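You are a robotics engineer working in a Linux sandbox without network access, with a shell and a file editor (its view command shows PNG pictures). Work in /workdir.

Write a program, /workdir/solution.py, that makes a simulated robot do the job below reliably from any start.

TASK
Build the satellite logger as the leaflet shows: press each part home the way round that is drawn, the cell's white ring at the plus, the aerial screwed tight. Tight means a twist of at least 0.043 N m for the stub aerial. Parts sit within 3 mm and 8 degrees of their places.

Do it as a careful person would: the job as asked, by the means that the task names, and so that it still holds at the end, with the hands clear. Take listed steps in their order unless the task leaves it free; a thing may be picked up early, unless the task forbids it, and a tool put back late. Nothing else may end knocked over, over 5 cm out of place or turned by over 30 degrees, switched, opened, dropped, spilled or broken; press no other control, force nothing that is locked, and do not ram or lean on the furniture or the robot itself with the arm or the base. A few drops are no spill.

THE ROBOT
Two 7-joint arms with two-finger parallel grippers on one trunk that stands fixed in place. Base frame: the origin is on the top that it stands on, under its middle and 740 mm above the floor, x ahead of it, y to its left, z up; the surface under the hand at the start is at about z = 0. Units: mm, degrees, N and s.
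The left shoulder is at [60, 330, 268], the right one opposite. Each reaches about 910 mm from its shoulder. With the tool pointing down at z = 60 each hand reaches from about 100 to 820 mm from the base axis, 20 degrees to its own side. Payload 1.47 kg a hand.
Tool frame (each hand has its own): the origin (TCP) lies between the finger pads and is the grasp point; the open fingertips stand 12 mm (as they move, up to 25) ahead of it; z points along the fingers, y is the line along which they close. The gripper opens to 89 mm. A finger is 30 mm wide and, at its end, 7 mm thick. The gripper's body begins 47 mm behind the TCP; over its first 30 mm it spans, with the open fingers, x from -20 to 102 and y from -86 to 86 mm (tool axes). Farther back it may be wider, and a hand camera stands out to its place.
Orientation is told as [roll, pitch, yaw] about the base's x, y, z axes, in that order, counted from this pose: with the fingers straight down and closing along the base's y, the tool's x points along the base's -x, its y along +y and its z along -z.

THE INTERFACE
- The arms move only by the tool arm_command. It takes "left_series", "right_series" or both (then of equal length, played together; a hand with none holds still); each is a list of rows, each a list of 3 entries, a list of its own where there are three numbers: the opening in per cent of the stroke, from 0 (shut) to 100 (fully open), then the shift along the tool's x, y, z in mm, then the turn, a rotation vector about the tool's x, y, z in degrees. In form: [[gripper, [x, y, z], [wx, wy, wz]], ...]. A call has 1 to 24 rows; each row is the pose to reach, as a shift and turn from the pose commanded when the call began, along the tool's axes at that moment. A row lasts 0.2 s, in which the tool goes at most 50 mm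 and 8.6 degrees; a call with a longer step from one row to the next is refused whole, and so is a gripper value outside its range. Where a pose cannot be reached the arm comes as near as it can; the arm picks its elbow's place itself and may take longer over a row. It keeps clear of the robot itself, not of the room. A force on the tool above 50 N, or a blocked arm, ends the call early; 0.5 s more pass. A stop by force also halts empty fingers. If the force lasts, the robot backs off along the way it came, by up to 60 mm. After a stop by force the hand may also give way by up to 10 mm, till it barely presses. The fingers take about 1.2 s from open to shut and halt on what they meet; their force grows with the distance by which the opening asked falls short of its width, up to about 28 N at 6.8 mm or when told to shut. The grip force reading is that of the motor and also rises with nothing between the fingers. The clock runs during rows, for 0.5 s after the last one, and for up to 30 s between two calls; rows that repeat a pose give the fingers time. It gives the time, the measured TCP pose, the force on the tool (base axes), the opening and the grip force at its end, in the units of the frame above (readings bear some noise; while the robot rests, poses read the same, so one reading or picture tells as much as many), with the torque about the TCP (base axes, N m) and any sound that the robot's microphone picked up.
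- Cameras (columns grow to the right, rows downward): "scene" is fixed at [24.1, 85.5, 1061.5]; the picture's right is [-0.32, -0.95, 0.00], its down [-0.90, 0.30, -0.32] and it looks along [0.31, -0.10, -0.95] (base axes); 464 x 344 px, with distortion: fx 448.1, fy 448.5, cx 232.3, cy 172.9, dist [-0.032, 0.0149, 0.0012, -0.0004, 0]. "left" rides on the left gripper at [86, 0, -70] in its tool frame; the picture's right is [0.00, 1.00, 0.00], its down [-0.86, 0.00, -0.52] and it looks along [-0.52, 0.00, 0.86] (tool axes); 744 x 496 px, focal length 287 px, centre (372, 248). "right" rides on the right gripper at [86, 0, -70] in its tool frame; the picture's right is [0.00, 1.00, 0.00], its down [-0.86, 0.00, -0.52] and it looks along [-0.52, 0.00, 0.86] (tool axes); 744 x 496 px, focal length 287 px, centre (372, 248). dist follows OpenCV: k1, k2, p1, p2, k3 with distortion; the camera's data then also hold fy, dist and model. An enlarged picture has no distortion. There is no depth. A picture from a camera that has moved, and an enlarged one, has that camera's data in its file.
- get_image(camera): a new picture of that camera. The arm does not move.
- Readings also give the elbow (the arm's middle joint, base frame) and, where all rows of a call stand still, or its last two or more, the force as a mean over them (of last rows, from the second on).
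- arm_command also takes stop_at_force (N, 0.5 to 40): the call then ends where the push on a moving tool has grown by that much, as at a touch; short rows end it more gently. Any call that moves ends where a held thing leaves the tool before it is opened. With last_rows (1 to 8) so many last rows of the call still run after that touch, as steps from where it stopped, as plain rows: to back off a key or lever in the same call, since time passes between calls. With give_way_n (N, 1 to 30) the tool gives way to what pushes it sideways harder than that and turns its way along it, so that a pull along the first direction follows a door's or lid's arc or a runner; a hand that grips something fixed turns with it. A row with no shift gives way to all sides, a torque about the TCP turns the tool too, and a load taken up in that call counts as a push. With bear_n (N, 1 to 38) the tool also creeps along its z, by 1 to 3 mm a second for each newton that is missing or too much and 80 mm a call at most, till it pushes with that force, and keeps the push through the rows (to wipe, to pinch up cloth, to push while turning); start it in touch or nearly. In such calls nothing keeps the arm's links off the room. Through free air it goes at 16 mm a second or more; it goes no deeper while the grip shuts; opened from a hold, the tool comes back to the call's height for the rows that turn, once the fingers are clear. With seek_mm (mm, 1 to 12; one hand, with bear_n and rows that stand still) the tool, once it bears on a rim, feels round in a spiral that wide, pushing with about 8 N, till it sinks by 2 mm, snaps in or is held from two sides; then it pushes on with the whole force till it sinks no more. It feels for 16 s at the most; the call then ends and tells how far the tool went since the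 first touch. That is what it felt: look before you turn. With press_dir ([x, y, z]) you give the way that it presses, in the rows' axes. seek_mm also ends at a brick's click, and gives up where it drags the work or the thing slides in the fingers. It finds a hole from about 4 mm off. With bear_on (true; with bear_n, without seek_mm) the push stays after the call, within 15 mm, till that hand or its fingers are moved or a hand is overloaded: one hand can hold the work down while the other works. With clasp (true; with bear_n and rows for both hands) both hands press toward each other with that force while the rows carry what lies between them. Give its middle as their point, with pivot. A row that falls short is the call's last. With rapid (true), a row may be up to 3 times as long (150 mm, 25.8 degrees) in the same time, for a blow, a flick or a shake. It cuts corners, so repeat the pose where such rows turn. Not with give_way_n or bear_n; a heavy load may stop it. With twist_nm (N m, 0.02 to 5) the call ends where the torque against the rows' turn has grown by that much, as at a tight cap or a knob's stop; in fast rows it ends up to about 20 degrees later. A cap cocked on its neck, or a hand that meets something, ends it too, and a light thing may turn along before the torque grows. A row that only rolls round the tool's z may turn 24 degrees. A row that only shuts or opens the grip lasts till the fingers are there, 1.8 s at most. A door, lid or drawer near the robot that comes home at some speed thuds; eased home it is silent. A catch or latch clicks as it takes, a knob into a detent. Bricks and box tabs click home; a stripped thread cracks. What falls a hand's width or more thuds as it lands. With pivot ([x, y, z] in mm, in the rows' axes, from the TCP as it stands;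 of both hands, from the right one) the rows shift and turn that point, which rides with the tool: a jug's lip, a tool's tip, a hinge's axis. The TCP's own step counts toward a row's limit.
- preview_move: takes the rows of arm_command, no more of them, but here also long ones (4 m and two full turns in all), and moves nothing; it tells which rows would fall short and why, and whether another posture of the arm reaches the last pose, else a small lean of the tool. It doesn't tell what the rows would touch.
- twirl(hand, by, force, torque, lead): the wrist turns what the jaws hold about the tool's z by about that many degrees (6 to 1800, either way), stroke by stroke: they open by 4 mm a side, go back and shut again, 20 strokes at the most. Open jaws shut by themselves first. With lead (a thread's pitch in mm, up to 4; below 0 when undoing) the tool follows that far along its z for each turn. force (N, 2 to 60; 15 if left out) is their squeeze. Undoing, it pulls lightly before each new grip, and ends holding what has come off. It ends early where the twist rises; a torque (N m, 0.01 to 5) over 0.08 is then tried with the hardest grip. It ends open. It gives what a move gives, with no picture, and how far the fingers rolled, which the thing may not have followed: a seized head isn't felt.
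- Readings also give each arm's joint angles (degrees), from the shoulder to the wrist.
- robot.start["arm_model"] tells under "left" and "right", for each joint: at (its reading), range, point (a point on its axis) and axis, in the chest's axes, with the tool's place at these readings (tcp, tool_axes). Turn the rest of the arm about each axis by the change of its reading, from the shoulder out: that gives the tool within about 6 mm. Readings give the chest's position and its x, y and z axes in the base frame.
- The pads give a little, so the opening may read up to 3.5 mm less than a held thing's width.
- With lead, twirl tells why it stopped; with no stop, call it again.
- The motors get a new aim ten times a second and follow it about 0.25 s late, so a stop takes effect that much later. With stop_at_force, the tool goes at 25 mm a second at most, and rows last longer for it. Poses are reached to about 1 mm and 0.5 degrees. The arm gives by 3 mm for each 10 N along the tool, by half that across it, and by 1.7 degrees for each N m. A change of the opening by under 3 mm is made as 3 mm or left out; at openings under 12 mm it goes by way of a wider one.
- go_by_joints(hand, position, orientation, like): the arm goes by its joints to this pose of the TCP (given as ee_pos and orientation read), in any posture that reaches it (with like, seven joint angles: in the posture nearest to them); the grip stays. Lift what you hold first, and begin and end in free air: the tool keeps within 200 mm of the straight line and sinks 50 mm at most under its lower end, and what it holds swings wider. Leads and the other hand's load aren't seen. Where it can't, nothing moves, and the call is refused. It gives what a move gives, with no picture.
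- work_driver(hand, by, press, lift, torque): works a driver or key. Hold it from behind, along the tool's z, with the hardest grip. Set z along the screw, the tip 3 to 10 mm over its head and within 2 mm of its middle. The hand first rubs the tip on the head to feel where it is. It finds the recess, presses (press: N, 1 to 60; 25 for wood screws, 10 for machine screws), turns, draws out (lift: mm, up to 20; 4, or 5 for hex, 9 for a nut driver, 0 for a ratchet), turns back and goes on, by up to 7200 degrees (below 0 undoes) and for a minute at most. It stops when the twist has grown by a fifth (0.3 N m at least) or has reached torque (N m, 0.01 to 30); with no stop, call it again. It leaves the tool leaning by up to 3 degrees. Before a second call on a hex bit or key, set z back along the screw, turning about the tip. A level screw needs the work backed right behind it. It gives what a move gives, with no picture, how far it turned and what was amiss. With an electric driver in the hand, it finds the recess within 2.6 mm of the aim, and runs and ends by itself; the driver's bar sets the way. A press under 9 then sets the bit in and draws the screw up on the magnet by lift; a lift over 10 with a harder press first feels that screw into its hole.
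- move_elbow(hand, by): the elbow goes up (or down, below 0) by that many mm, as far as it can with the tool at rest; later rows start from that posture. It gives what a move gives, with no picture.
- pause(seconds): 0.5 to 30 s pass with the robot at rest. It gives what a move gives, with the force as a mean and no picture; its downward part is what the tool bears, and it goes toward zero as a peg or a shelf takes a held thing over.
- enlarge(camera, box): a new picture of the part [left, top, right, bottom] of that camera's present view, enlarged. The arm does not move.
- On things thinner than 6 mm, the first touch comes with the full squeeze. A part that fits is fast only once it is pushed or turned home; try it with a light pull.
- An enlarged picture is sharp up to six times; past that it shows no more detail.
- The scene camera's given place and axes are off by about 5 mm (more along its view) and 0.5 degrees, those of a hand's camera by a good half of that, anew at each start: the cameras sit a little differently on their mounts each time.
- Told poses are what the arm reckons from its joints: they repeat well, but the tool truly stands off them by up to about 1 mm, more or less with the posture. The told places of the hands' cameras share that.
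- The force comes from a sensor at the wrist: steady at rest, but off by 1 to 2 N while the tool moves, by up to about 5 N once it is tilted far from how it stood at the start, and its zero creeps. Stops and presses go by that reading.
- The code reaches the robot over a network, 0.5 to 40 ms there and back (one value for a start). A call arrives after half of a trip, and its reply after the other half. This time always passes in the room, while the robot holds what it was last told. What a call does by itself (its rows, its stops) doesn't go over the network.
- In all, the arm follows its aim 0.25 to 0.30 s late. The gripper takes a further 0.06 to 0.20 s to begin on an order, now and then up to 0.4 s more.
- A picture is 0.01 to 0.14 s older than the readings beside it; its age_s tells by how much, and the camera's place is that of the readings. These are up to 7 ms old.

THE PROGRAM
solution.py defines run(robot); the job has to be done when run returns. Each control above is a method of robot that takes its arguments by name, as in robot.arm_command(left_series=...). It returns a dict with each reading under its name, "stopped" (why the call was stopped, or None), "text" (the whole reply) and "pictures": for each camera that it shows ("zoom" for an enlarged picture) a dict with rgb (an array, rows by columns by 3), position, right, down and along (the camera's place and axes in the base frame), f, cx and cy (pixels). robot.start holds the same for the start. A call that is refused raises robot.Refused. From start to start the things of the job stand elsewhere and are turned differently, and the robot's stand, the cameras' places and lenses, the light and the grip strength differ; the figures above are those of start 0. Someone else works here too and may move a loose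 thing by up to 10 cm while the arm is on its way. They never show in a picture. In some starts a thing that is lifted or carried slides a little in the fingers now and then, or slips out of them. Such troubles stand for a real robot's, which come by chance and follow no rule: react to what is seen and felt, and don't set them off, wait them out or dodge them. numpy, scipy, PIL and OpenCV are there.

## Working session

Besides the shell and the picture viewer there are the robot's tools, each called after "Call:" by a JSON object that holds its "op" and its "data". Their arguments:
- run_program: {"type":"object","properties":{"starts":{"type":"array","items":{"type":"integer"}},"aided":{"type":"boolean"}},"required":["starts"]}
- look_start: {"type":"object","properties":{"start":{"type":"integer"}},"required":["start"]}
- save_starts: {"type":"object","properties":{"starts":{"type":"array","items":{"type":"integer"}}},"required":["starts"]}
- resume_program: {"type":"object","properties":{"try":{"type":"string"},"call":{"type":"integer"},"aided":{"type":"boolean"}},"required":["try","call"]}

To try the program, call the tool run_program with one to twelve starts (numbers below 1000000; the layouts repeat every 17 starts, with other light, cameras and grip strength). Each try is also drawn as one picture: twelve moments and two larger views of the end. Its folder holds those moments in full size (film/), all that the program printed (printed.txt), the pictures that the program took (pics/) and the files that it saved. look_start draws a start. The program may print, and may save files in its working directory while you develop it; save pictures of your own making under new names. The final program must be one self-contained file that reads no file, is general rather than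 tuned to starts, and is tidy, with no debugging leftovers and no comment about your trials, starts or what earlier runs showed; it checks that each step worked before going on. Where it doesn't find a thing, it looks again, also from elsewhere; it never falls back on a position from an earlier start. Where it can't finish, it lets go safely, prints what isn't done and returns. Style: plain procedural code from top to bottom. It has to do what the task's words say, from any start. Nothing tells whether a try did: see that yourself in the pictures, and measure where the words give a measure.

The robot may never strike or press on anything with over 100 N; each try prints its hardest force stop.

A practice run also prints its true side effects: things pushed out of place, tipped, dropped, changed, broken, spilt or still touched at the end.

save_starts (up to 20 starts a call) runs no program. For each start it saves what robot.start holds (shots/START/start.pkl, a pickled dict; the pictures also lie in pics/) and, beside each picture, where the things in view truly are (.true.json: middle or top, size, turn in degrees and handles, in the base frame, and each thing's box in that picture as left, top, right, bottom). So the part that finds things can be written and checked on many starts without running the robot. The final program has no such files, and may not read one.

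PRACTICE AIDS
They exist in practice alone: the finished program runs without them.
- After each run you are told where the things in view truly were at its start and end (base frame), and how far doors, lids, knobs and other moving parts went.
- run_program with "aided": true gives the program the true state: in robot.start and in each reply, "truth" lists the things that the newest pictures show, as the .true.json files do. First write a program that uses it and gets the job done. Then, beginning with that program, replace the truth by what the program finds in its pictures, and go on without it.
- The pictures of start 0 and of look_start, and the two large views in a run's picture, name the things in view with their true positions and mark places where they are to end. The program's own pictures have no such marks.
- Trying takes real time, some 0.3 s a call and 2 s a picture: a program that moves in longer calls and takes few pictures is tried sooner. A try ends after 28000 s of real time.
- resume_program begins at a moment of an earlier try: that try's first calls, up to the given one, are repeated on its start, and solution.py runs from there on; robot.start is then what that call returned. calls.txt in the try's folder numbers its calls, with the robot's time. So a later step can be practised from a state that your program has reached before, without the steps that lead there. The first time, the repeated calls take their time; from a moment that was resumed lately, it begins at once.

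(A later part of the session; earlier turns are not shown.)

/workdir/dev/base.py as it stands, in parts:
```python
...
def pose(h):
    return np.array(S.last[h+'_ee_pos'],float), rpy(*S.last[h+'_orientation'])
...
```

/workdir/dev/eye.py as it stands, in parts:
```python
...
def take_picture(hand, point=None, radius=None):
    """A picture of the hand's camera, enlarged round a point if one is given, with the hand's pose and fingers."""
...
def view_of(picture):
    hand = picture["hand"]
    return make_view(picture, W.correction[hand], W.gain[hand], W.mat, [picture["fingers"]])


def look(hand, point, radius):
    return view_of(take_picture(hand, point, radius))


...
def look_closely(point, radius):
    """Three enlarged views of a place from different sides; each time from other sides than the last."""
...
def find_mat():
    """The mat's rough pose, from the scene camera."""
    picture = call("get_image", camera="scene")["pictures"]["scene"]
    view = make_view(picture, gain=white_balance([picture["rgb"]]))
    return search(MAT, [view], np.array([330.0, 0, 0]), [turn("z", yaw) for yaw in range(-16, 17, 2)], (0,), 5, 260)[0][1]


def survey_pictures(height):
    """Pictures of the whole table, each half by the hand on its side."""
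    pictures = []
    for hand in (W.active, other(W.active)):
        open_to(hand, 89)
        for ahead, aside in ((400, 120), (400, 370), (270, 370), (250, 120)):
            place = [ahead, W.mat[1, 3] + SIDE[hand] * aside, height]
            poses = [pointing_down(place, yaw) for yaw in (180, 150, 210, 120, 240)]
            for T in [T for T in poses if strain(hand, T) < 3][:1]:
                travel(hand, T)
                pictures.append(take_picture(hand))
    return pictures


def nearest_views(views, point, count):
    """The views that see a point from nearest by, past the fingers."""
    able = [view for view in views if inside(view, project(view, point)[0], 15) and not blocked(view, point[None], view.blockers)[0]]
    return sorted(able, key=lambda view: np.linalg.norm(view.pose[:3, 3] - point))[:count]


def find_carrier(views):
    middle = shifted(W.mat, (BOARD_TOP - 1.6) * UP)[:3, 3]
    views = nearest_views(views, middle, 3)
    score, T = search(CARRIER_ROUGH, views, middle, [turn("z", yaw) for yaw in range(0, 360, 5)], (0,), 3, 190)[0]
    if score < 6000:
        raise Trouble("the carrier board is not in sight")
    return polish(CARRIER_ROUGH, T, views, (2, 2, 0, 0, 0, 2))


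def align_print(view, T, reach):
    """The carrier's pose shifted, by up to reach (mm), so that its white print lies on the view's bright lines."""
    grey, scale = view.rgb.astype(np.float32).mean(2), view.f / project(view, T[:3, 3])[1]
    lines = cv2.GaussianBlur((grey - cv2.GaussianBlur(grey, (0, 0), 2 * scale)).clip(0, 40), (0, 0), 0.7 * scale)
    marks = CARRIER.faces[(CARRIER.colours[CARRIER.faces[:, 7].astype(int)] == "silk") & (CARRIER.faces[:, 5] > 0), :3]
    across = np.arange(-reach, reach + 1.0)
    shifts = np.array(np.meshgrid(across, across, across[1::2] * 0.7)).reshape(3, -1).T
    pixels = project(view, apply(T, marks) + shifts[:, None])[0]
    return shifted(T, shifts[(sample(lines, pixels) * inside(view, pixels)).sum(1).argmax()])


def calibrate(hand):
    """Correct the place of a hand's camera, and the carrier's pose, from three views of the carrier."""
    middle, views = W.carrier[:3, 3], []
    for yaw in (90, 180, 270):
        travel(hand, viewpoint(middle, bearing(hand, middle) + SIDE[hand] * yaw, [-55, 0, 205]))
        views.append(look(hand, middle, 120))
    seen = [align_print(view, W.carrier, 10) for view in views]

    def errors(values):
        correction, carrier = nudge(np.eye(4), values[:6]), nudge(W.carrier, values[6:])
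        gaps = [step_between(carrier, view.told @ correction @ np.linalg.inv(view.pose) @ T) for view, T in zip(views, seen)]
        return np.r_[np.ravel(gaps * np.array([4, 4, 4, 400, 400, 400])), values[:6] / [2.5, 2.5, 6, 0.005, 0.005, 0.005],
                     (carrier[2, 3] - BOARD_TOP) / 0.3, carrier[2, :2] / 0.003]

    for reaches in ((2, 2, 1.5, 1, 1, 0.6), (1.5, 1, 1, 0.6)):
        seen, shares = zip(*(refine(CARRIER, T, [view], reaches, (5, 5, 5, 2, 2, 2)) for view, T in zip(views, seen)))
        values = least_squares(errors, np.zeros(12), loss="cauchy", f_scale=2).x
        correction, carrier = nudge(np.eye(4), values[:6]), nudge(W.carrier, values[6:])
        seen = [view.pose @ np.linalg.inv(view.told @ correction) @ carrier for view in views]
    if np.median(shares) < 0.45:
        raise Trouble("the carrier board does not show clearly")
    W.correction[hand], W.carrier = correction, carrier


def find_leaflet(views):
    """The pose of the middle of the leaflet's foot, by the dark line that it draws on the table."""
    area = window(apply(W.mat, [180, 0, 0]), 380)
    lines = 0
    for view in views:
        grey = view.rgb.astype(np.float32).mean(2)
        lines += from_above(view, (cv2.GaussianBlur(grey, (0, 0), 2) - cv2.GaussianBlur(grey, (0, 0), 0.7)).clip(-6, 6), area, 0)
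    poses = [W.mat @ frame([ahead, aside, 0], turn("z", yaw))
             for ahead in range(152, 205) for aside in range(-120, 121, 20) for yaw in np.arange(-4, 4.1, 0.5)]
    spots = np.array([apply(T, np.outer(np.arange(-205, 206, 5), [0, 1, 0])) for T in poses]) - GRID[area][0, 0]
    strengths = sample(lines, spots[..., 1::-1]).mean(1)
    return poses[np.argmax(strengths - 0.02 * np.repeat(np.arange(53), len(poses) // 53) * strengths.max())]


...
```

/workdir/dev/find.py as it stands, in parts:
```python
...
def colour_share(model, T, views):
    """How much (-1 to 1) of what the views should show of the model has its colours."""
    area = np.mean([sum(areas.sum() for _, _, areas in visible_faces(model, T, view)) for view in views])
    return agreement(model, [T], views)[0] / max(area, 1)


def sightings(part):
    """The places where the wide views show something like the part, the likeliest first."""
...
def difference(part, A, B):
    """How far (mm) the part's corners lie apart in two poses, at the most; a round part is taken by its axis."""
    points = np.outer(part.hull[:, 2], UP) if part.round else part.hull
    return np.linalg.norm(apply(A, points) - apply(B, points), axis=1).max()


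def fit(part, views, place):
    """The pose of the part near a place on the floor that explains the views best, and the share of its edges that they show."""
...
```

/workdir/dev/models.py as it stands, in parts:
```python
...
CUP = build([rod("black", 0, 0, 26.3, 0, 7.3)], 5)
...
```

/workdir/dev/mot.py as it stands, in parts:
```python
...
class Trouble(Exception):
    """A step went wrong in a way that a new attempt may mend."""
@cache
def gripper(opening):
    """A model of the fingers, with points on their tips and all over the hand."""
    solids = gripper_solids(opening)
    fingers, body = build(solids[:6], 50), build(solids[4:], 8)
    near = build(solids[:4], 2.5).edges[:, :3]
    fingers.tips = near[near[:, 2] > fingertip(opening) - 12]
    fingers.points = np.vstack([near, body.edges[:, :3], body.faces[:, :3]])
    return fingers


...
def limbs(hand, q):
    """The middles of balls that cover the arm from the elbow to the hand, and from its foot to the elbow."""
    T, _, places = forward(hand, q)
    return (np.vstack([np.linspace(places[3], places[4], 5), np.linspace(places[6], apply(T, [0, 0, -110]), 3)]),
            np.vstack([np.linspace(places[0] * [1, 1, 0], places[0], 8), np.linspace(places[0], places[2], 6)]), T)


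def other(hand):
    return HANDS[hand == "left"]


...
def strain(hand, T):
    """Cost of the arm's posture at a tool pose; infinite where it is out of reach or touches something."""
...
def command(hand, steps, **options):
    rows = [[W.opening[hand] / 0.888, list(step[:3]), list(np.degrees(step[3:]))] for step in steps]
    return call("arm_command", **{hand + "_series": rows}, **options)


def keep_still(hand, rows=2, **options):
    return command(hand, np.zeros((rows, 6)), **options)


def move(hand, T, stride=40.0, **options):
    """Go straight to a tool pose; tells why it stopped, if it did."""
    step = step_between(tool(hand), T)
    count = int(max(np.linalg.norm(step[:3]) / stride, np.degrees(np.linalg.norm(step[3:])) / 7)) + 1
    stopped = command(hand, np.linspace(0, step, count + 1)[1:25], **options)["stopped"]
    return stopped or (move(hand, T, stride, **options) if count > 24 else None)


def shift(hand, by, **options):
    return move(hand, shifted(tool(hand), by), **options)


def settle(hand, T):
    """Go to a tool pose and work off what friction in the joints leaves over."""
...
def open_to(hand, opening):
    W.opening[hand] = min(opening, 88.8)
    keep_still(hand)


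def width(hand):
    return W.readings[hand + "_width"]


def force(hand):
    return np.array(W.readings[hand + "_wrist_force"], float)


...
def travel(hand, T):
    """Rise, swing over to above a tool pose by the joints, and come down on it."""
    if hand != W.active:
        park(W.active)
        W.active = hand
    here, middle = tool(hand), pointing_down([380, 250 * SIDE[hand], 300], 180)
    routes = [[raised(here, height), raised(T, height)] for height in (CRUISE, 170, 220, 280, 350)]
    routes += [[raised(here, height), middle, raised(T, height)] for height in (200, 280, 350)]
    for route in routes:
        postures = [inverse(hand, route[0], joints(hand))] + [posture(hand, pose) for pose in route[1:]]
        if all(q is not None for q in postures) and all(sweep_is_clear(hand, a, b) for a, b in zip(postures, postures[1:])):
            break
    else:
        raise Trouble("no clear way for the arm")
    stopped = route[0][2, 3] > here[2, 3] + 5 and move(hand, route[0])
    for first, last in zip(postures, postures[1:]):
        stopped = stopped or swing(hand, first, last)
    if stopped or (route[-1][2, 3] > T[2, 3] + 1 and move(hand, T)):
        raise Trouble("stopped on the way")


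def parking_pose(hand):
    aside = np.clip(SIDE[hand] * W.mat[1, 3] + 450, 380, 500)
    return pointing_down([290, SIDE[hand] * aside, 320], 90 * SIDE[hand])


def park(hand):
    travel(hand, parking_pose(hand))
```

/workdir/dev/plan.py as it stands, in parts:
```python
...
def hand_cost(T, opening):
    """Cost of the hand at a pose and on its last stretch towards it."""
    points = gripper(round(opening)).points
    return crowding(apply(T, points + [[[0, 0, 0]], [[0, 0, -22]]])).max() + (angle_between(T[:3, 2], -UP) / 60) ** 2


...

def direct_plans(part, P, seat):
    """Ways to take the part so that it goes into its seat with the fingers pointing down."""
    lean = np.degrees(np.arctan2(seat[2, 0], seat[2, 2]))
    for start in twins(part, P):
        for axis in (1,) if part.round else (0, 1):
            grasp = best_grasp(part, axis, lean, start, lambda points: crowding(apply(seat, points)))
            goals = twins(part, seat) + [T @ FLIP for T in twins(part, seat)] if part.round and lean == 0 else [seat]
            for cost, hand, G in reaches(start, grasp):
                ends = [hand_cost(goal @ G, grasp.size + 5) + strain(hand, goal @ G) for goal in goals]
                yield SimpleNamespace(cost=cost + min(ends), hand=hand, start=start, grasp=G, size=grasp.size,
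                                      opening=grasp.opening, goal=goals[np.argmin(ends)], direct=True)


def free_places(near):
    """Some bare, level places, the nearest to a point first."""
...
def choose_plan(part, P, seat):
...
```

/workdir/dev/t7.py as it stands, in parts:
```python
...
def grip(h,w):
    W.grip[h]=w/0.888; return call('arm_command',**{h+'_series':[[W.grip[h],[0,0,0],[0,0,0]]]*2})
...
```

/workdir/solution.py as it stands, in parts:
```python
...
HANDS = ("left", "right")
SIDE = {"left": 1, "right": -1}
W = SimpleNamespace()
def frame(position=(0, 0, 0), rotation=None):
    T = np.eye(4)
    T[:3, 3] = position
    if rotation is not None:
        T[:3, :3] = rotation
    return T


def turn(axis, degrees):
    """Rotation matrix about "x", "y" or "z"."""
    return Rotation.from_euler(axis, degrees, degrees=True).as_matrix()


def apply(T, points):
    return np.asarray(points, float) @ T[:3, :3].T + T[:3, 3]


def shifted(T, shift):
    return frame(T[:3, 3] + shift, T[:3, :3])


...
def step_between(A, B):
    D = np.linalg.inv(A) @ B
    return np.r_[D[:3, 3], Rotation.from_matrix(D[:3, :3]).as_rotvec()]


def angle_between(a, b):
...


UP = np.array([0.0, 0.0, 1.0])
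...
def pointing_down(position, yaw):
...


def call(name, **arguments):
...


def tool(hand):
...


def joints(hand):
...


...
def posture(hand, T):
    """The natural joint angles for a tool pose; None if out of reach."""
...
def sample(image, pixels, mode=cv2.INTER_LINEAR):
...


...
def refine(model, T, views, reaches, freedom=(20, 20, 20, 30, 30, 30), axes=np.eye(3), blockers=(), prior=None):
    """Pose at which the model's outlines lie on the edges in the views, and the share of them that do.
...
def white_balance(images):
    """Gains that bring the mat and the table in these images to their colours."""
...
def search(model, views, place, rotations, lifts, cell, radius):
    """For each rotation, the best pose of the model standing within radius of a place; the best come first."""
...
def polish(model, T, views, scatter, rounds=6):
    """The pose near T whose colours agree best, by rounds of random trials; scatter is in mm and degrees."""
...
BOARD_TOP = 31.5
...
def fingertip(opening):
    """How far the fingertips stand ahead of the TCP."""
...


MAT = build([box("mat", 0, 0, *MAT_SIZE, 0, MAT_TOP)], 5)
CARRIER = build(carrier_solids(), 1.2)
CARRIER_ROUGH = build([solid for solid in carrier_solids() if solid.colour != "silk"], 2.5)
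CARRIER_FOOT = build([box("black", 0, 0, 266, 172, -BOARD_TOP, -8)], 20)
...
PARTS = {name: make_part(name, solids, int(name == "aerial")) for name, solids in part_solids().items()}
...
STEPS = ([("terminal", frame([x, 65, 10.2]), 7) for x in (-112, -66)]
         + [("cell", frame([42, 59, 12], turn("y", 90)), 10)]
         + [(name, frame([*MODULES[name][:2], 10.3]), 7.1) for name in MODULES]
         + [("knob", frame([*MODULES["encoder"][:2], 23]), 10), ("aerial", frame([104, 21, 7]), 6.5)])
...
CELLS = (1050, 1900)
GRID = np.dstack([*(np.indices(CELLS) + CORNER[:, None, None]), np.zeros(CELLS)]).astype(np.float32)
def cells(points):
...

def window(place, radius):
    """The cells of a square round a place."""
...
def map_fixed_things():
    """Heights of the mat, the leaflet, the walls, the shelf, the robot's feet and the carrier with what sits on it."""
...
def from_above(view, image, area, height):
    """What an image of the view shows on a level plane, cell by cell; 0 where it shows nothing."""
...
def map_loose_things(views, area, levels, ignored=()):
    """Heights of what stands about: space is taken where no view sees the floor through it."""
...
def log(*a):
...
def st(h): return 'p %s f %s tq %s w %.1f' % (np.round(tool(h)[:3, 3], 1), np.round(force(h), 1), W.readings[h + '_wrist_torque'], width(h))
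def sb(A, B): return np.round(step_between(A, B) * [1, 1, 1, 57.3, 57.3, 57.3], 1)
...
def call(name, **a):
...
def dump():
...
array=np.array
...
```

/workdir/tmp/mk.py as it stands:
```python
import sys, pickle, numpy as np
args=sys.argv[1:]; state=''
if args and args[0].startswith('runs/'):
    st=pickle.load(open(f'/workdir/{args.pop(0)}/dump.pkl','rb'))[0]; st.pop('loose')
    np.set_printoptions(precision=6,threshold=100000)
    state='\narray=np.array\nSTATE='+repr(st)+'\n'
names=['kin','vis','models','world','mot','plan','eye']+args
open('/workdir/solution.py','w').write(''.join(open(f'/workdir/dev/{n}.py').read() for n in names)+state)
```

```bash
cd /workdir
python3 - <<'EOF'
s=open('dev/eye.py').read()
a=s.index('def survey_pictures'); b=s.index('def nearest_views')
s=s[:a]+'''def survey_pictures():
    """Pictures of the whole table, each half by the hand on its side; each time from other places than the last."""
    pictures, height, offset = [], (240, 275, 215)[W.surveys % 3], (0, 45, -45)[W.surveys % 3]
    for hand in (W.active, other(W.active)):
        if not holds(hand):
            open_to(hand, 89)
        for ahead, aside in ((400, 120), (400, 370), (270, 370), (250, 120)):
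            place = [ahead + abs(offset) / 2, W.mat[1, 3] + SIDE[hand] * aside + offset, height]
            poses = [pointing_down(place, yaw) for yaw in (180, 150, 210, 120, 240)]
            for T in [T for T in poses if strain(hand, T) + hand_cost(T, 89) < 3][:1]:
                travel(hand, T)
                pictures.append(take_picture(hand))
    W.surveys += 1
    return pictures


'''+s[b:]
a=s.index('def find_carrier'); b=s.index('def align_print')
s=s[:a]+'''def find_carrier(views):
    """The carrier's rough pose; once it is known, it is taken to have turned by less than a right angle since."""
    middle = shifted(W.mat, (BOARD_TOP - 1.6) * UP)[:3, 3]
    turns = [R for R in (turn("z", yaw) for yaw in range(0, 360, 5)) if W.carrier is None or R[:, 0] @ W.carrier[:3, 0] > 0]
    views = nearest_views(views, middle, 3)
    score, T = search(CARRIER_ROUGH, views, middle, turns, (0,), 3, 190)[0]
    if score < 6000:
        raise Trouble("the carrier board is not in sight")
    return polish(CARRIER_ROUGH, T, views, (2, 2, 0, 0, 0, 2))


'''+s[b:]
a=s.index('def find_leaflet')
s=s[:a]+'''def sight_carrier(view, blockers):
    """The carrier's pose as one view shows it, or None if it is not about where it was; notes where it stands."""
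    blockers = blockers + [(part, W.carrier @ seat) for part, seat in W.seated]
    T, share = max((refine(CARRIER, start, [view], (2, 2, 1.5, 1, 0.6, 0.6), (2, 2, 0.7, 0.1, 0.1, 1), blockers=blockers)
                    for start in (W.carrier, align_print(view, W.carrier, 8))), key=lambda result: result[1])
    log('carrier', sb(W.carrier, T), share)
    if share < 0.42:
        return None
    W.carrier = frame([*T[:2, 3], W.carrier[2, 3]], turn("z", np.degrees(np.arctan2(T[1, 0], T[0, 0]))))
    return T


def find_leaflet(views):
    """The pose of the middle of the leaflet's foot, by the nearest long, dark line behind the mat."""
    area = window(apply(W.mat, [180, 0, 0]), 380)
    lines = 0
    for view in views:
        grey = view.rgb.astype(np.float32).mean(2)
        lines += from_above(view, (cv2.GaussianBlur(grey, (0, 0), 2) - cv2.GaussianBlur(grey, (0, 0), 0.7)).clip(-6, 6), area, 0)
    trials = np.array(list(product(range(152, 205), range(-120, 121, 20), np.arange(-4, 4.1, 0.5))))
    poses = [W.mat @ frame([ahead, aside, 0], turn("z", yaw)) for ahead, aside, yaw in trials]
    spots = np.array([apply(T, np.outer(np.arange(-205, 206, 5), [0, 1, 0])) for T in poses]) - GRID[area][0, 0]
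    strengths = sample(lines, spots[..., 1::-1]).mean(1)
    return poses[np.argmax(strengths / strengths.max() - 0.02 * trials[:, 0])]


def survey():
    """Look over the table and map it anew; the first time, also calibrate the cameras."""
    pictures = survey_pictures()
    if W.carrier is None:
        W.gain = {hand: white_balance([picture["rgb"] for picture in pictures if picture["hand"] == hand]) for hand in HANDS}
    seen = find_carrier([view_of(picture) for picture in pictures])
    if W.carrier is None or np.linalg.norm(step_between(W.carrier, seen) * [1, 1, 0, 0, 0, 120]) > 7:
        W.carrier = seen
    map_fixed_things()
    for hand in (W.active, other(W.active)):
        if hand not in W.calibrated:
            calibrate(hand)
    views = [view_of(picture) for picture in pictures]
    W.mat = refine(MAT, W.mat, views, (16, 12, 8, 5, 3, 2), (30, 30, 0.01, 0.01, 0.01, 5), blockers=[(CARRIER_FOOT, W.carrier)])[0]
    W.views, W.taken = [view_of(picture) for picture in pictures], []
    W.leaflet = find_leaflet(W.views)
    map_fixed_things()
    map_loose_things(W.views, window(W.mat[:3, 3], 620), np.r_[4:40:4, 40:170:10])
    log('survey', W.mat[:3, 3], W.carrier[:3, 3], W.leaflet[:3, 3])
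'''
s=s.replace('''    W.correction[hand], W.carrier = correction, carrier
''','''    W.correction[hand], W.carrier = correction, carrier
    W.calibrated.append(hand)
''')
open('dev/eye.py','w').write(s)

s=open('dev/mot.py').read()
s=s.replace('''def force(hand):''','''def holds(hand):
    return W.opening[hand] == 0 and width(hand) > 4


def force(hand):''')
s=s.replace('''and move(hand, T)):
        raise Trouble("stopped on the way")''','''and move(hand, T, stop_at_force=10)):
        raise Trouble("stopped on the way")''')
open('dev/mot.py','w').write(s)

s=open('dev/plan.py').read()
s=s.replace('''def direct_plans(part, P, seat):''','''def seat_cost(part, hand, T, size):
    """Cost of the hand's pose at the seat; to screw, the wrist needs room to both sides."""
    cost = hand_cost(T, size + 5) + strain(hand, T)
    if part.name == "aerial" and cost < np.inf:
        cost += (posture(hand, T)[6] / 30) ** 2
    return cost


def direct_plans(part, P, seat):''')
s=s.replace('''ends = [hand_cost(goal @ G, grasp.size + 5) + strain(hand, goal @ G) for goal in goals]''','''ends = [seat_cost(part, hand, goal @ G, grasp.size) for goal in goals]''')
open('dev/plan.py','w').write(s)
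EOF
cat >> dev/find.py <<'EOF'


def inspect(part, place):
    """Look closely at a place and map it; the part's pose if it lies there."""
    ground = np.r_[place[:2], W.floor[cells(place)]]
    views = look_closely(ground + 10 * UP, 50)
    P, share = fit(part, views, ground)
    log('inspect', part.name, place, apply(P, part.middle), 'share', share, colour_share(part, P, views), 'tilt', angle_between(P[:3, 2], UP))
    if share < 0.53 or share + colour_share(part, P, views) / 2 < 0.68:
        return None
    map_loose_things(views, window(ground, 45), np.arange(2, 70, 2), [(part, P)])
    W.taken.append(apply(P, part.middle))
    return P


def find(part, last_seen):
    """The part's pose. Where it is not at the place expected, the table is looked over again."""
    for attempt in range(4):
        if attempt:
            survey()
        for place in sightings(part)[:1 + attempt] if attempt or last_seen is None else [last_seen]:
            P = inspect(part, place)
            if P is not None:
                return P
    raise Lost("it is nowhere to be seen")
EOF
cat > dev/job.py <<'EOF'


# ---------------------------------------------------------------- handling a part

def pick_up(part, plan):
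    """Take the part as planned; gives its pose in the hand."""
    hand = plan.hand
    open_to(hand, plan.opening)
    travel(hand, plan.start @ plan.grasp @ frame([0, 0, -22]))
    view = look(hand, apply(plan.start, part.middle), 0.5 * part.size + 22)
    P, share = refine(part, plan.start, [view], (2, 2, 1.5, 1, 0.6), (1.5, 1.5, 0.5, 1, 1, 2), blockers=[(CUP, plan.start)] * (part.name == "aerial"))
    log('pre', sb(plan.start, P), share)
    if share < 0.38:
        raise Trouble("it no longer lies where it was")
    W.failed.append(P @ plan.grasp)
    settle(hand, P @ plan.grasp @ frame([0, 0, -7]))
    move(hand, P @ plan.grasp, stride=3, stop_at_force=8)
    log('at', sb(P @ plan.grasp, tool(hand)), st(hand))
    if step_between(tool(hand), P @ plan.grasp)[2] > 2:
        raise Trouble("the fingers met something")
    open_to(hand, 0)
    log('shut', st(hand), plan.size)
    if not -3.5 < width(hand) - plan.size < 2:
        open_to(hand, plan.opening)
        raise Trouble("the fingers did not close on it")
    held = np.linalg.inv(tool(hand)) @ P
    held[1, 3] -= apply(held, part.grip.middle)[1]
    if shift(hand, 25 * UP) or not holds(hand):
        raise Trouble("it did not come up")
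    W.failed.pop()
    return held


def measure_held(hand, part, held, view):
    """The part's pose in the hand as the view shows it; it may have slid or swung between the fingers."""
    slender, T, results = part.name == "aerial", tool(hand), []
    freedom = (0.4, 0.5, 3, 0.5, 0.7, 0.5) if slender else (2, 0.5, 2, 1.5, 6, 1.5)
    for aside, down, swing_by in product((0,) if slender else (0, -3, 3), (0, 3, 6, -3), (0,) if slender else (0, -14, 14)):
        middle = frame(apply(held, part.middle))
        start = T @ frame([aside, 0, down]) @ middle @ frame(rotation=turn("y", swing_by)) @ np.linalg.inv(middle) @ held
        P, share = refine(part, start, [view], (2.5, 2, 1.5, 1, 0.6, 0.6), freedom, T[:3, :3])
        results.append((share - 0.015 * difference(part, P, T @ held), share, np.linalg.inv(T) @ P))
    _, share, measured = max(results, key=lambda result: result[0])
    log('held', sb(np.eye(4), measured @ np.linalg.inv(held)), share, 'plain', results[0][1], 'diff', difference(part, measured, held))
    if not holds(hand) or share < 0.25:
        raise Trouble("it is not in the hand as it should be")
    return measured


def lower_to_touch(hand, depth):
    """Lower the hand in small steps until what it holds rests on something."""
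    zero = force(hand)
    for _ in range(int(depth / 0.8)):
        if shift(hand, -0.8 * UP) or (force(hand) - zero)[2] > 1.2:
            return


def set_down(part, plan, held):
    hand = plan.hand
    travel(hand, shifted(plan.goal @ np.linalg.inv(held), 16 * UP))
    held = measure_held(hand, part, held, look(hand, apply(tool(hand) @ held, part.middle), 0.5 * part.size + 22))
    settle(hand, shifted(plan.goal @ np.linalg.inv(held), 2.5 * UP))
    lower_to_touch(hand, 7)
    log('down', sb(plan.goal, tool(hand) @ held), st(hand))
    W.last_seen = apply(tool(hand) @ held, part.middle)
    open_to(hand, plan.size + 8)
    move(hand, tool(hand) @ frame([0, 0, -25]))


def press(hand, aim, limit):
    """Push straight down over a point with up to limit newtons, giving way sideways; tells whether it snapped."""
    zero, snapped = force(hand), False
    for _ in range(24):
        load = force(hand) - zero
        sideways = load[:2] / 6 if np.linalg.norm(load) > 1.5 else 0.6 * (aim[:2] - tool(hand)[:2, 3])
        step = np.r_[sideways, -min(3.0, (limit - load[2]) / 2.4)]
        reply = command(hand, [np.r_[step @ tool(hand)[:3, :3], 0, 0, 0]])
        log('  press', np.round(tool(hand)[:3, 3] - aim, 1), np.round(force(hand) - zero, 1))
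        snapped = "snap" in reply["text"]
        if snapped or reply["stopped"] or (force(hand) - zero)[2] > limit - 2 or tool(hand)[2, 3] < aim[2] - 4:
            break
    for _ in range(3):
        load = force(hand) - zero
        if np.linalg.norm(load) > 5:
            shift(hand, load / [7, 7, 3])
    return snapped


def gap_at_seat(hand, part, seat):
    """How far the part stands above its seat, as the hand's camera shows it; None if it is not in the seat."""
    goal = W.carrier @ seat
    view = look(hand, apply(goal, part.middle), 50)
    carrier = sight_carrier(view, [(part, goal), (part, shifted(goal, 5 * UP))])
    goal = goal if carrier is None else carrier @ seat
    P, share = max((refine(part, shifted(goal, lift * UP), [view], (2, 1.5, 1, 0.6, 0.6), (0.4, 0.4, 4, 2, 2, 2)) for lift in (0, 2.5, 5, 7.5)),
                   key=lambda result: result[1])
    log('gap', sb(goal, P), share)
    return None if share < 0.3 else P[2, 3] - goal[2, 3]


def enter(part, plan, held, seat, entry):
    """Bring the part over its seat and push it in, at least so far that it stays there."""
    hand, local = plan.hand, np.linalg.inv(W.carrier) @ plan.goal
    for attempt in range(4):
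        travel(hand, shifted(W.carrier @ local @ np.linalg.inv(held), (entry + 9) * UP))
        view = look(hand, apply(W.carrier @ local, part.middle * (part.name != "aerial")) + 8 * UP, 50)
        held = measure_held(hand, part, held, view)
        carrier = sight_carrier(view, [(part, tool(hand) @ held)])
        if carrier is None:
            survey()
            continue
        home = carrier @ local @ np.linalg.inv(held)
        settle(hand, shifted(home, (entry + 2) * UP))
        if press(hand, home[:3, 3], 11 if part.name == "aerial" else 44):
            return
        if tool(hand)[2, 3] - home[2, 3] > entry - 2.5 and (attempt or part.name == "aerial"):
            keep_still(hand, 3, bear_n=6 if part.name == "aerial" else 30, seek_mm=3)
            log('seek', tool(hand)[:3, 3] - home[:3, 3])
        gap = gap_at_seat(hand, part, seat)
        if gap is not None and gap < entry - 1.2 and tool(hand)[2, 3] - home[2, 3] < entry - 1.2:
            return
    raise Trouble("it would not go into its seat")


def screw_tight(hand):
    """Twirl the aerial down its thread, then turn on by degrees until the wrist feels well over the twist asked for."""
    for _ in range(5):
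        stopped = call("twirl", hand=hand, by=720, force=15, torque=0.06, lead=0.7)["stopped"]
        W.opening[hand] = width(hand)
        log('twirl', st(hand), joints(hand))
        if stopped:
            zero, twists = np.array(W.readings[hand + "_wrist_torque"]), [0, 0]
            open_to(hand, 0)
            while len(twists) < 10 and np.mean(twists[-2:]) < 0.075:
                command(hand, [[0, 0, 0, 0, 0, np.radians(3)]])
                twists.append((zero - W.readings[hand + "_wrist_torque"]) @ tool(hand)[:3, 2])
            log('twists', np.array(twists))
            if np.mean(twists[-2:]) > 0.06:
                return
    raise Trouble("it would not get tight")


def press_from_above(hand, part, seat):
    """Push the part home with the tips of the shut fingers."""
    goal = W.carrier @ seat
    T = frame([*goal[:2, 3], apply(goal, part.hull)[:, 2].max() + fingertip(0)], tool(hand)[:3, :3])
    move(hand, shifted(T, 22 * UP))
    open_to(hand, 0)
    settle(hand, shifted(T, 9 * UP))
    press(hand, T[:3, 3], 45)
    shift(hand, 22 * UP)
    open_to(hand, 45)


def make_fast(part, plan, seat):
    """Let go of the part in its seat, and see that it is home."""
    hand = plan.hand
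    if part.name == "aerial":
        screw_tight(hand)
    open_to(hand, plan.size + 5)
    shift(hand, 22 * UP)
    for attempt in range(3):
        gap = gap_at_seat(hand, part, seat)
        if gap is not None and gap < 2:
            return
        if gap is None or part.name == "aerial":
            break
        press_from_above(hand, part, seat)
    raise Trouble("it does not sit home")


def let_go(hand):
    """Get the hand clear after a mishap; what it still holds is laid on a bare place."""
    if holds(hand):
        shift(hand, 25 * UP)
        for place, yaw in product(free_places(tool(hand)[:3, 3]), (0, 45, -45, 90, -90)):
            T = frame(place + 75 * UP, turn("z", yaw) @ tool(hand)[:3, :3])
            if strain(hand, T) + hand_cost(shifted(T, -40 * UP), width(hand) + 8) < 4:
                travel(hand, T)
                shift(hand, -65 * UP, stride=3, stop_at_force=6)
                break
    W.last_seen = tool(hand)[:3, 3] if W.opening[hand] == 0 else W.last_seen
    open_to(hand, max(W.opening[hand], width(hand) + 8))
    move(hand, tool(hand) @ frame([0, 0, -25]))


def mount(part, seat, entry):
    """Find a part, turn it upright if need be, and make it fast in its seat."""
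    W.last_seen, W.failed, W.looks = None, [], []
    for _ in range(12):
        try:
            P = find(part, W.last_seen)
            W.last_seen = apply(P, part.middle)
            plan = choose_plan(part, P, W.carrier @ seat)
            log('plan', part.name, plan.hand, 'direct' if plan.direct else 'staged', plan.cost, 'to tilt', angle_between(plan.goal[2, :3], seat[2, :3]), plan.goal[:3, 3])
            held = pick_up(part, plan)
            if plan.direct:
                enter(part, plan, held, seat, entry)
                make_fast(part, plan, seat)
                W.seated.append((part, seat))
                map_fixed_things()
                return
            set_down(part, plan, held)
        except (Trouble, W.robot.Refused) as trouble:
            print(f"{part.name}: {trouble}; trying again")
            log('trouble', st(W.active))
            let_go(W.active)
    raise Lost("all attempts failed")


def get_ready(robot):
    W.robot, W.readings, W.active = robot, dict(robot.start), "left"
    W.opening, W.correction = {hand: 88.8 for hand in HANDS}, {hand: np.eye(4) for hand in HANDS}
    W.carrier, W.seated, W.calibrated, W.surveys = None, [], [], 0
    W.mat = find_mat()
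    W.leaflet, W.loose = W.mat @ frame([160, 0, 0]), np.zeros(CELLS, np.float32)
    map_fixed_things()
    W.parked = {hand: limbs(hand, posture(hand, parking_pose(hand)))[0] for hand in HANDS}
    park("right")
    survey()


def run(robot):
    try:
        get_ready(robot)
        for name, seat, entry in STEPS:
            mount(PARTS[name], seat, entry)
            log('DONE', name)
    except (Lost, Trouble, robot.Refused) as reason:
        print(f"Stopped: {reason}. Not done:", ", ".join(name for name, _, _ in STEPS[len(W.seated):]))
    finally:
        dump()
    park(W.active)
EOF
python3 - <<'EOF'
s=open('/workdir/dev/mot.py').read()
s=s.replace('''@cache
def gripper''','''class Lost(Exception):
    """The job cannot be finished."""


@cache
def gripper''')
open('/workdir/dev/mot.py','w').write(s)
EOF
python3 tmp/mk.py find dbg job && python3 -m pyflakes solution.py 2>/dev/null | head; python3 -c "
import time;t=time.time();import solution;print(time.time()-t)"
```

```text
2.3233542442321777
```

Call:
{"op": "run_program", "data": {"starts": [17,18,19], "aided": true}}

```text
start 17: the program ran to its end; ended at 596 s after 412 calls; force stops 0; side effects: none; picture: runs/023_start17/film.png
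truly, at the start (base frame, mm): carrier board middle [308.0, -68.0, 29.0], turned -90.0 degrees; logger controller middle [189.0, 85.0, 6.0], turned 179.0 degrees; logger display middle [253.0, 177.0, 18.0], turned -90.0 degrees; satellite receiver middle [202.0, 298.0, 16.0], turned -24.0 degrees; motion sensor middle [333.0, 107.0, 18.0], turned -90.0 degrees; memory module middle [149.0, -5.0, 6.0], turned -66.0 degrees; radio module middle [272.0, 291.0, 15.0], turned 1.0 degrees; charging module middle [363.0, -449.0, 14.0], turned 110.0 degrees; menu encoder middle [206.0, -354.0, 16.0], turned 129.0 degrees; screw terminal middle [447.0, -216.0, 15.0], turned -85.0 degrees; screw terminal middle [233.0, -256.0, 15.0], turned 12.0 degrees; menu knob middle [278.0, -327.0, 16.0], turned 32.0 degrees; stub aerial middle [323.0, -383.0, 36.0], turned -90.0 degrees; logger cell middle [367.0, -337.0, 17.0], turned -177.0 degrees; leaflet middle [608.0, -62.0, 133.0], turned -89.0 degrees; logger work board middle [338.0, -68.0, 9.0], turned -90.0 degrees
truly, at the end (base frame, mm): carrier board middle [308.0, -68.0, 29.0], turned -90.0 degrees; logger controller middle [189.0, 85.0, 6.0], turned 179.0 degrees; logger display middle [253.0, 177.0, 18.0], turned -90.0 degrees; satellite receiver middle [202.0, 298.0, 16.0], turned -24.0 degrees; motion sensor middle [333.0, 107.0, 18.0], turned -90.0 degrees; memory module middle [149.0, -5.0, 6.0], turned -66.0 degrees; radio module middle [272.0, 291.0, 15.0], turned 1.0 degrees; charging module middle [363.0, -449.0, 14.0], turned 110.0 degrees; menu encoder middle [206.0, -354.0, 16.0], turned 130.0 degrees; screw terminal middle [374.0, 44.0, 45.0], turned -89.0 degrees; screw terminal middle [374.0,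 -2.0, 44.0], turned -90.0 degrees; menu knob middle [278.0, -327.0, 16.0], turned 32.0 degrees; stub aerial middle [323.0, -383.0, 36.0], turned -90.0 degrees; logger cell middle [368.0, -110.0, 44.0], turned -90.0 degrees; blue work t-shirt middle [351.0, -577.0, 44.0], its own corners (two of the hem, then the upper outer ends) [[343.0, -483.0, 3.0], [370.0, -588.0, 2.0], [222.0, -496.0, 12.0], [410.0, -508.0, 1.0]], the middle of its top edge [319.0, -687.0, 5.0], 12% lying open
 to tilt 0.0 [332.02 -37.98  41.81]
receiver: no clear way for the arm; trying again
[310 446] trouble p [ 290.1 -500.4  320. ] f [-0.1  0.8  0.3] tq [-0.13, -0.01, 0.0] w 42.8
[321 458] inspect receiver [202.45 298.7   17.97] [202.65 299.08  18.14] share 0.6 0.63 tilt 1.1
[321 458] plan receiver right direct 2.47 to tilt 0.0 [332.02 -37.98  41.81]
receiver: no clear way for the arm; trying again
[323 465] trouble p [ 289.8 -499.7  319.8] f [-0.1  0.9  0.3] tq [-0.14, -0.01, 0.0] w 42.8
[333 475] inspect receiver [202.65 299.08  18.14] [202.68 298.53  18.93] share 0.67 0.64 tilt 0.88
[333 475] plan receiver right direct 2.45 to tilt 0.0 [332.02 -37.98  41.81]
receiver: no clear way for the arm; trying again
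[335 481] trouble p [ 290.5 -499.9  320.3] f [0.1 0.9 0.1] tq [-0.14, 0.01, 0.0] w 42.8
[348 496] inspect receiver [202.68 298.53  18.93] [202.41 298.66  18.01] share 0.64 0.67 tilt 0.88
[348 496] plan receiver right direct 2.46 to tilt 0.0 [332.02 -37.98  41.81]
receiver: no clear way for the arm; trying again
[353 509] trouble p [ 290.4 -500.   319.7] f [0.2 1.1 0.4] tq [-0.16, 0.03, 0.0] w 42.8
[364 522] inspect receiver [202.41 298.66  18.01] [202.62 299.16  18.54] share 0.6 0.62 tilt 1.1
[364 522] plan receiver right direct 2.48 to tilt 0.0 [332.02 -37.98  41.81]
receiver: no clear way for the arm; trying again
[366 529] trouble p [ 290.4 -499.9  319.8] f [0.4 1.7 0.6] tq [-0.25, 0.06, 0.0] w 42.8
[376 538] inspect receiver [202.62 299.16  18.54] [202.56 298.63  18.67] share 0.66 0.6 tilt 0.84
[376 538] plan receiver right direct 2.45 to tilt 0.0 [332.02 -37.98  41.81]
receiver: no clear way for the arm; trying again
[378 545] trouble p [ 290.7 -500.   320.3] f [-0.3  1.1  0.4] tq [-0.15, -0.04, 0.0] w 42.8
[391 560] inspect receiver [202.56 298.63  18.67] [202.37 298.94  18.51] share 0.65 0.63 tilt 0.69
[391 560] plan receiver right direct 2.48 to tilt 0.0 [332.02 -37.98  41.81]
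receiver: no clear way for the arm; trying again
[396 573] trouble p [ 290.3 -500.1  320. ] f [-0.1  1.   0.4] tq [-0.15, -0.03, 0.01] w 42.8
[407 586] inspect receiver [202.37 298.94  18.51] [202.59 299.19  18.01] share 0.61 0.63 tilt 1.19
[407 586] plan receiver right direct 2.49 to tilt 0.0 [332.02 -37.98  41.81]
receiver: no clear way for the arm; trying again
[409 593] trouble p [ 289.9 -500.2  320.3] f [0.4 1.4 0.2] tq [-0.2, 0.05, 0.0] w 42.8
Stopped: all attempts failed. Not done: receiver, controller, radio, sensor, display, memory, charger, encoder, knob, aerial

start 18: the program ran to its end; ended at 861 s after 618 calls; force stops 0; side effects: none; picture: runs/023_start18/film.png
truly, at the start (base frame, mm): carrier board middle [308.0, 32.0, 29.0], turned -90.0 degrees; logger controller middle [326.0, 397.0, 14.0], turned -155.0 degrees; logger display middle [253.0, 277.0, 18.0], turned -90.0 degrees; satellite receiver middle [170.0, 130.0, 8.0], turned 47.0 degrees; motion sensor middle [333.0, 207.0, 18.0], turned -90.0 degrees; memory module middle [208.0, 199.0, 14.0], turned 90.0 degrees; radio module middle [382.0, 295.0, 15.0], turned 144.0 degrees; charging module middle [177.0, -79.0, 6.0], turned -143.0 degrees; menu encoder middle [314.0, -249.0, 16.0], turned -91.0 degrees; screw terminal middle [476.0, -66.0, 15.0], turned -60.0 degrees; screw terminal middle [206.0, -294.0, 15.0], turned 121.0 degrees; menu knob middle [388.0, -286.0, 16.0], turned 94.0 degrees; stub aerial middle [323.0, -283.0, 36.0], turned -90.0 degrees; logger cell middle [441.0, -208.0, 17.0], turned -98.0 degrees; leaflet middle [621.0, 123.0, 133.0], turned -90.0 degrees; logger work board middle [338.0, 32.0, 9.0], turned -90.0 degrees
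truly, at the end (base frame, mm): carrier board middle [307.0, 32.0, 29.0], turned -90.0 degrees; logger controller middle [333.0, 115.0, 40.0], turned -89.0 degrees; logger display middle [269.0, 54.0, 40.0], turned -90.0 degrees; satellite receiver middle [331.0, 63.0, 42.0], turned -90.0 degrees; motion sensor middle [321.0, 13.0, 39.0], turned -90.0 degrees; memory module middle [207.0, 199.0, 14.0], turned 90.0 degrees; radio module middle [316.0, -34.0, 40.0], turned -89.0 degrees; charging module middle [177.0, -79.0, 6.0], turned -143.0 degrees; menu encoder middle [314.0, -249.0, 16.0], turned -91.0 degrees; screw terminal middle [372.0, 145.0, 44.0], turned -90.0 degrees; screw terminal middle [373.0, 99.0, 44.0], turned -90.0 degrees; menu knob middle [388.0, -286.0, 16.0], turned 93.0 degrees; stub aerial middle [323.0, -283.0, 36.0], turned -90.0 degrees; logger cell middle [368.0, -9.0, 44.0], turned -90.0 degrees; blue work t-shirt middle [351.0, -477.0, 44.0], its own corners (two of the hem, then the upper outer ends) [[342.0, -383.0, 3.0], [370.0, -488.0, 2.0], [221.0, -396.0, 12.0], [410.0, -408.0, 1.0]], the middle of its top edge [318.0, -587.0, 5.0], 12% lying open
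share 0.81 0.64 tilt 46.82
[472 685] plan memory right staged 5.41 to tilt 0.0 [317.48 208.09  16.3 ]
memory: stopped on the way; trying again
[477 700] trouble p [289.9 131.4 172.6] f [ 0.7 -0.2 -0.2] tq [0.03, 0.11, 0.0] w 32.7
memory: stopped on the way; trying again
[482 706] trouble p [307.4 179.  147.8] f [ 0.4 -0.5 -0.1] tq [0.06, 0.08, -0.01] w 88.5
[491 714] inspect memory [204.64 197.72  13.88] [204.1 199.2  13.7] share 0.78 0.64 tilt 46.87
[491 714] plan memory right staged 5.27 to tilt 0.0 [317.48 208.09  16.3 ]
memory: stopped on the way; trying again
[494 724] trouble p [176.4 156.1 142.6] f [ 0.4  0.  -0.2] tq [0.01, 0.07, 0.0] w 32.4
[504 734] inspect memory [204.1 199.2  13.7] [204.58 197.65  13.96] share 0.84 0.66 tilt 46.99
[504 734] plan memory right staged 5.41 to tilt 0.0 [317.48 208.09  16.3 ]
memory: stopped on the way; trying again
[509 747] trouble p [289.4 131.6 172.6] f [ 0.2 -0.2 -0.1] tq [0.02, 0.06, 0.0] w 32.4
[520 760] inspect memory [204.58 197.65  13.96] [204.47 197.77  13.71] share 0.82 0.56 tilt 46.87
[520 760] plan memory right staged 5.41 to tilt 0.0 [317.48 208.09  16.3 ]
memory: stopped on the way; trying again
[525 774] trouble p [290.  131.  173.2] f [ 0.   0.2 -0.2] tq [-0.03, 0.02, -0.02] w 32.4
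memory: stopped on the way; trying again
[530 780] trouble p [307.5 179.  148.1] f [ 0.3 -0.2 -0.5] tq [0.03, 0.07, -0.01] w 88.8
[539 788] inspect memory [204.47 197.77  13.71] [203.93 199.08  13.78] share 0.78 0.62 tilt 46.87
[539 788] plan memory right staged 5.27 to tilt 0.0 [317.48 208.09  16.3 ]
memory: stopped on the way; trying again
[542 798] trouble p [175.7 155.8 142.8] f [ 0.3 -0.3 -0.6] tq [0.03, 0.07, -0.01] w 32.7
[552 809] inspect memory [203.93 199.08  13.78] [204.55 197.64  13.96] share 0.84 0.66 tilt 47.01
[552 809] plan memory right staged 5.41 to tilt 0.0 [317.48 208.09  16.3 ]
memory: stopped on the way; trying again
[557 823] trouble p [289.6 130.9 173.4] f [ 0.3 -0.3 -0.3] tq [0.03, 0.05, 0.0] w 32.7
[568 836] inspect memory [204.55 197.64  13.96] [204.69 197.62  14.16] share 0.8 0.62 tilt 46.85
[568 836] plan memory right staged 5.4 to tilt 0.0 [317.48 208.09  16.3 ]
memory: stopped on the way; trying again
[573 850] trouble p [289.8 131.5 173.7] f [ 0.3 -0.2 -0.7] tq [0.03, 0.06, 0.0] w 32.7
memory: stopped on the way; trying again
[578 857] trouble p [307.9 178.9 148.2] f [ 0.3 -0.2 -0.5] tq [0.03, 0.05, 0.0] w 88.8
Stopped: all attempts failed. Not done: memory, charger, encoder, knob, aerial

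start 19: the program ran to its end; ended at 861 s after 569 calls; force stops 0; side effects: none; picture: runs/023_start19/film.png
truly, at the start (base frame, mm): carrier board middle [347.0, 23.0, 29.0], turned 7.0 degrees; logger controller middle [86.0, 170.0, 6.0], turned -120.0 degrees; logger display middle [253.0, 277.0, 18.0], turned -90.0 degrees; satellite receiver middle [179.0, 352.0, 8.0], turned 63.0 degrees; motion sensor middle [333.0, 207.0, 18.0], turned -90.0 degrees; memory module middle [381.0, 303.0, 14.0], turned 110.0 degrees; radio module middle [356.0, 367.0, 14.0], turned -145.0 degrees; charging module middle [167.0, -316.0, 6.0], turned 34.0 degrees; menu encoder middle [174.0, -31.0, 8.0], turned -179.0 degrees; screw terminal middle [380.0, 161.0, 15.0], turned -121.0 degrees; screw terminal middle [377.0, -264.0, 15.0], turned -13.0 degrees; menu knob middle [115.0, -252.0, 8.0], turned -158.0 degrees; stub aerial middle [323.0, -283.0, 36.0], turned -90.0 degrees; logger cell middle [394.0, -193.0, 21.0], turned -90.0 degrees; leaflet middle [621.0, 18.0, 133.0], turned -89.0 degrees; logger work board middle [338.0, 32.0, 9.0], turned -90.0 degrees
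truly, at the end (base frame, mm): carrier board middle [347.0, 23.0, 29.0], turned 7.0 degrees; logger controller middle [86.0, 170.0, 6.0], turned -120.0 degrees; logger display middle [253.0, 277.0, 18.0], turned -90.0 degrees; satellite receiver middle [179.0, 352.0, 8.0], turned 63.0 degrees; motion sensor middle [333.0, 207.0, 18.0], turned -90.0 degrees; memory module middle [381.0, 303.0, 14.0], turned 110.0 degrees; radio module middle [356.0, 367.0, 14.0], turned -145.0 degrees; charging module middle [167.0, -316.0, 6.0], turned 34.0 degrees; menu encoder middle [174.0, -31.0, 8.0], turned -179.0 degrees; screw terminal middle [228.0, 75.0, 45.0], turned 7.0 degrees; screw terminal middle [240.0, 141.0, 18.0], turned 6.0 degrees; menu knob middle [115.0, -252.0, 8.0], turned -158.0 degrees; stub aerial middle [323.0, -283.0, 36.0], turned -90.0 degrees; logger cell middle [394.0, -193.0, 21.0], turned -90.0 degrees; blue work t-shirt middle [351.0, -477.0, 44.0], its own corners (two of the hem, then the upper outer ends) [[342.0, -383.0, 3.0], [370.0, -488.0, 2.0], [221.0, -396.0, 12.0], [410.0, -408.0, 1.0]], the middle of its top edge [318.0, -587.0, 5.0], 12% lying open
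.3 -0.1  0.2] tq [-0.01, -0.05, 0.0] w 13.2 12.8
[499 747]    ! arm_command stopped in row 2 (left hand): the force on the tool changed by as much as was asked; the commanded pose now lies on the row's line, as far along as the tool got stopped in row 2 (left hand): the force on the tool changed by as much as was asked; the commanded pose now lies on the row's line, as far along as the tool got
terminal: stopped on the way; trying again
[499 747] trouble p [222.3  73.2  85.4] f [-0.1  0.   0.9] tq [-0.01, -0.02, 0.0] w 13.2
[504 758]    ! arm_command stopped in row 18 (left hand): the force on the tool changed by as much as was asked; the commanded pose now lies on the row's line, as far along as the tool got stopped in row 18 (left hand): the force on the tool changed by as much as was asked; the commanded pose now lies on the row's line, as far along as the tool got
[514 770] inspect terminal [ 365.  -105.    38.3] [ 371.09 -103.65   23.18] share 0.5 0.49 tilt 178.05
[536 800] survey [338.31  33.06  -0.01] [346.47  23.08  31.52] [490.2  -67.11   0.04]
[543 818] inspect terminal [ 371.05 -104.15   23.72] [ 370.59 -104.08   19.55] share 0.84 0.86 tilt 0.12
[543 818] plan terminal right direct 0.48 to tilt 0.0 [227.71  74.69  41.72]
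[547 829] pre [ 0.  -0.2  0.1 -0.1 -0.1  0. ] 0.79
[553 834] at [-0.1 -0.5 -0.  -0.1 -0.2  0.1] p [ 370.5 -103.8   37.2] f [ 0.   0.  -0.3] tq [0.0, -0.01, 0.02] w 21.6
[554 836] shut p [ 370.5 -103.8   37.1] f [ 0.   0.1 -0.2] tq [-0.02, 0.0, 0.02] w 12.8 12.8
[558 842]    ! arm_command stopped in row 2 (right hand): the force on the tool changed by as much as was asked; the commanded pose now lies on the row's line, as far along as the tool got stopped in row 2 (right hand): the force on the tool changed by as much as was asked; the commanded pose now lies on the row's line, as far along as the tool got
terminal: stopped on the way; trying again
[558 842] trouble p [227.7  73.8  84.7] f [-0.4 -0.1  1.5] tq [-0.02, 0.0, 0.02] w 12.8
[563 853]    ! arm_command stopped in row 18 (right hand): the force on the tool changed by as much as was asked; the commanded pose now lies on the row's line, as far along as the tool got stopped in row 18 (right hand): the force on the tool changed by as much as was asked; the commanded pose now lies on the row's line, as far along as the tool got
Stopped: all attempts failed. Not done: terminal, terminal, cell, receiver, controller, radio, sensor, display, memory, charger, encoder, knob, aerial
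```

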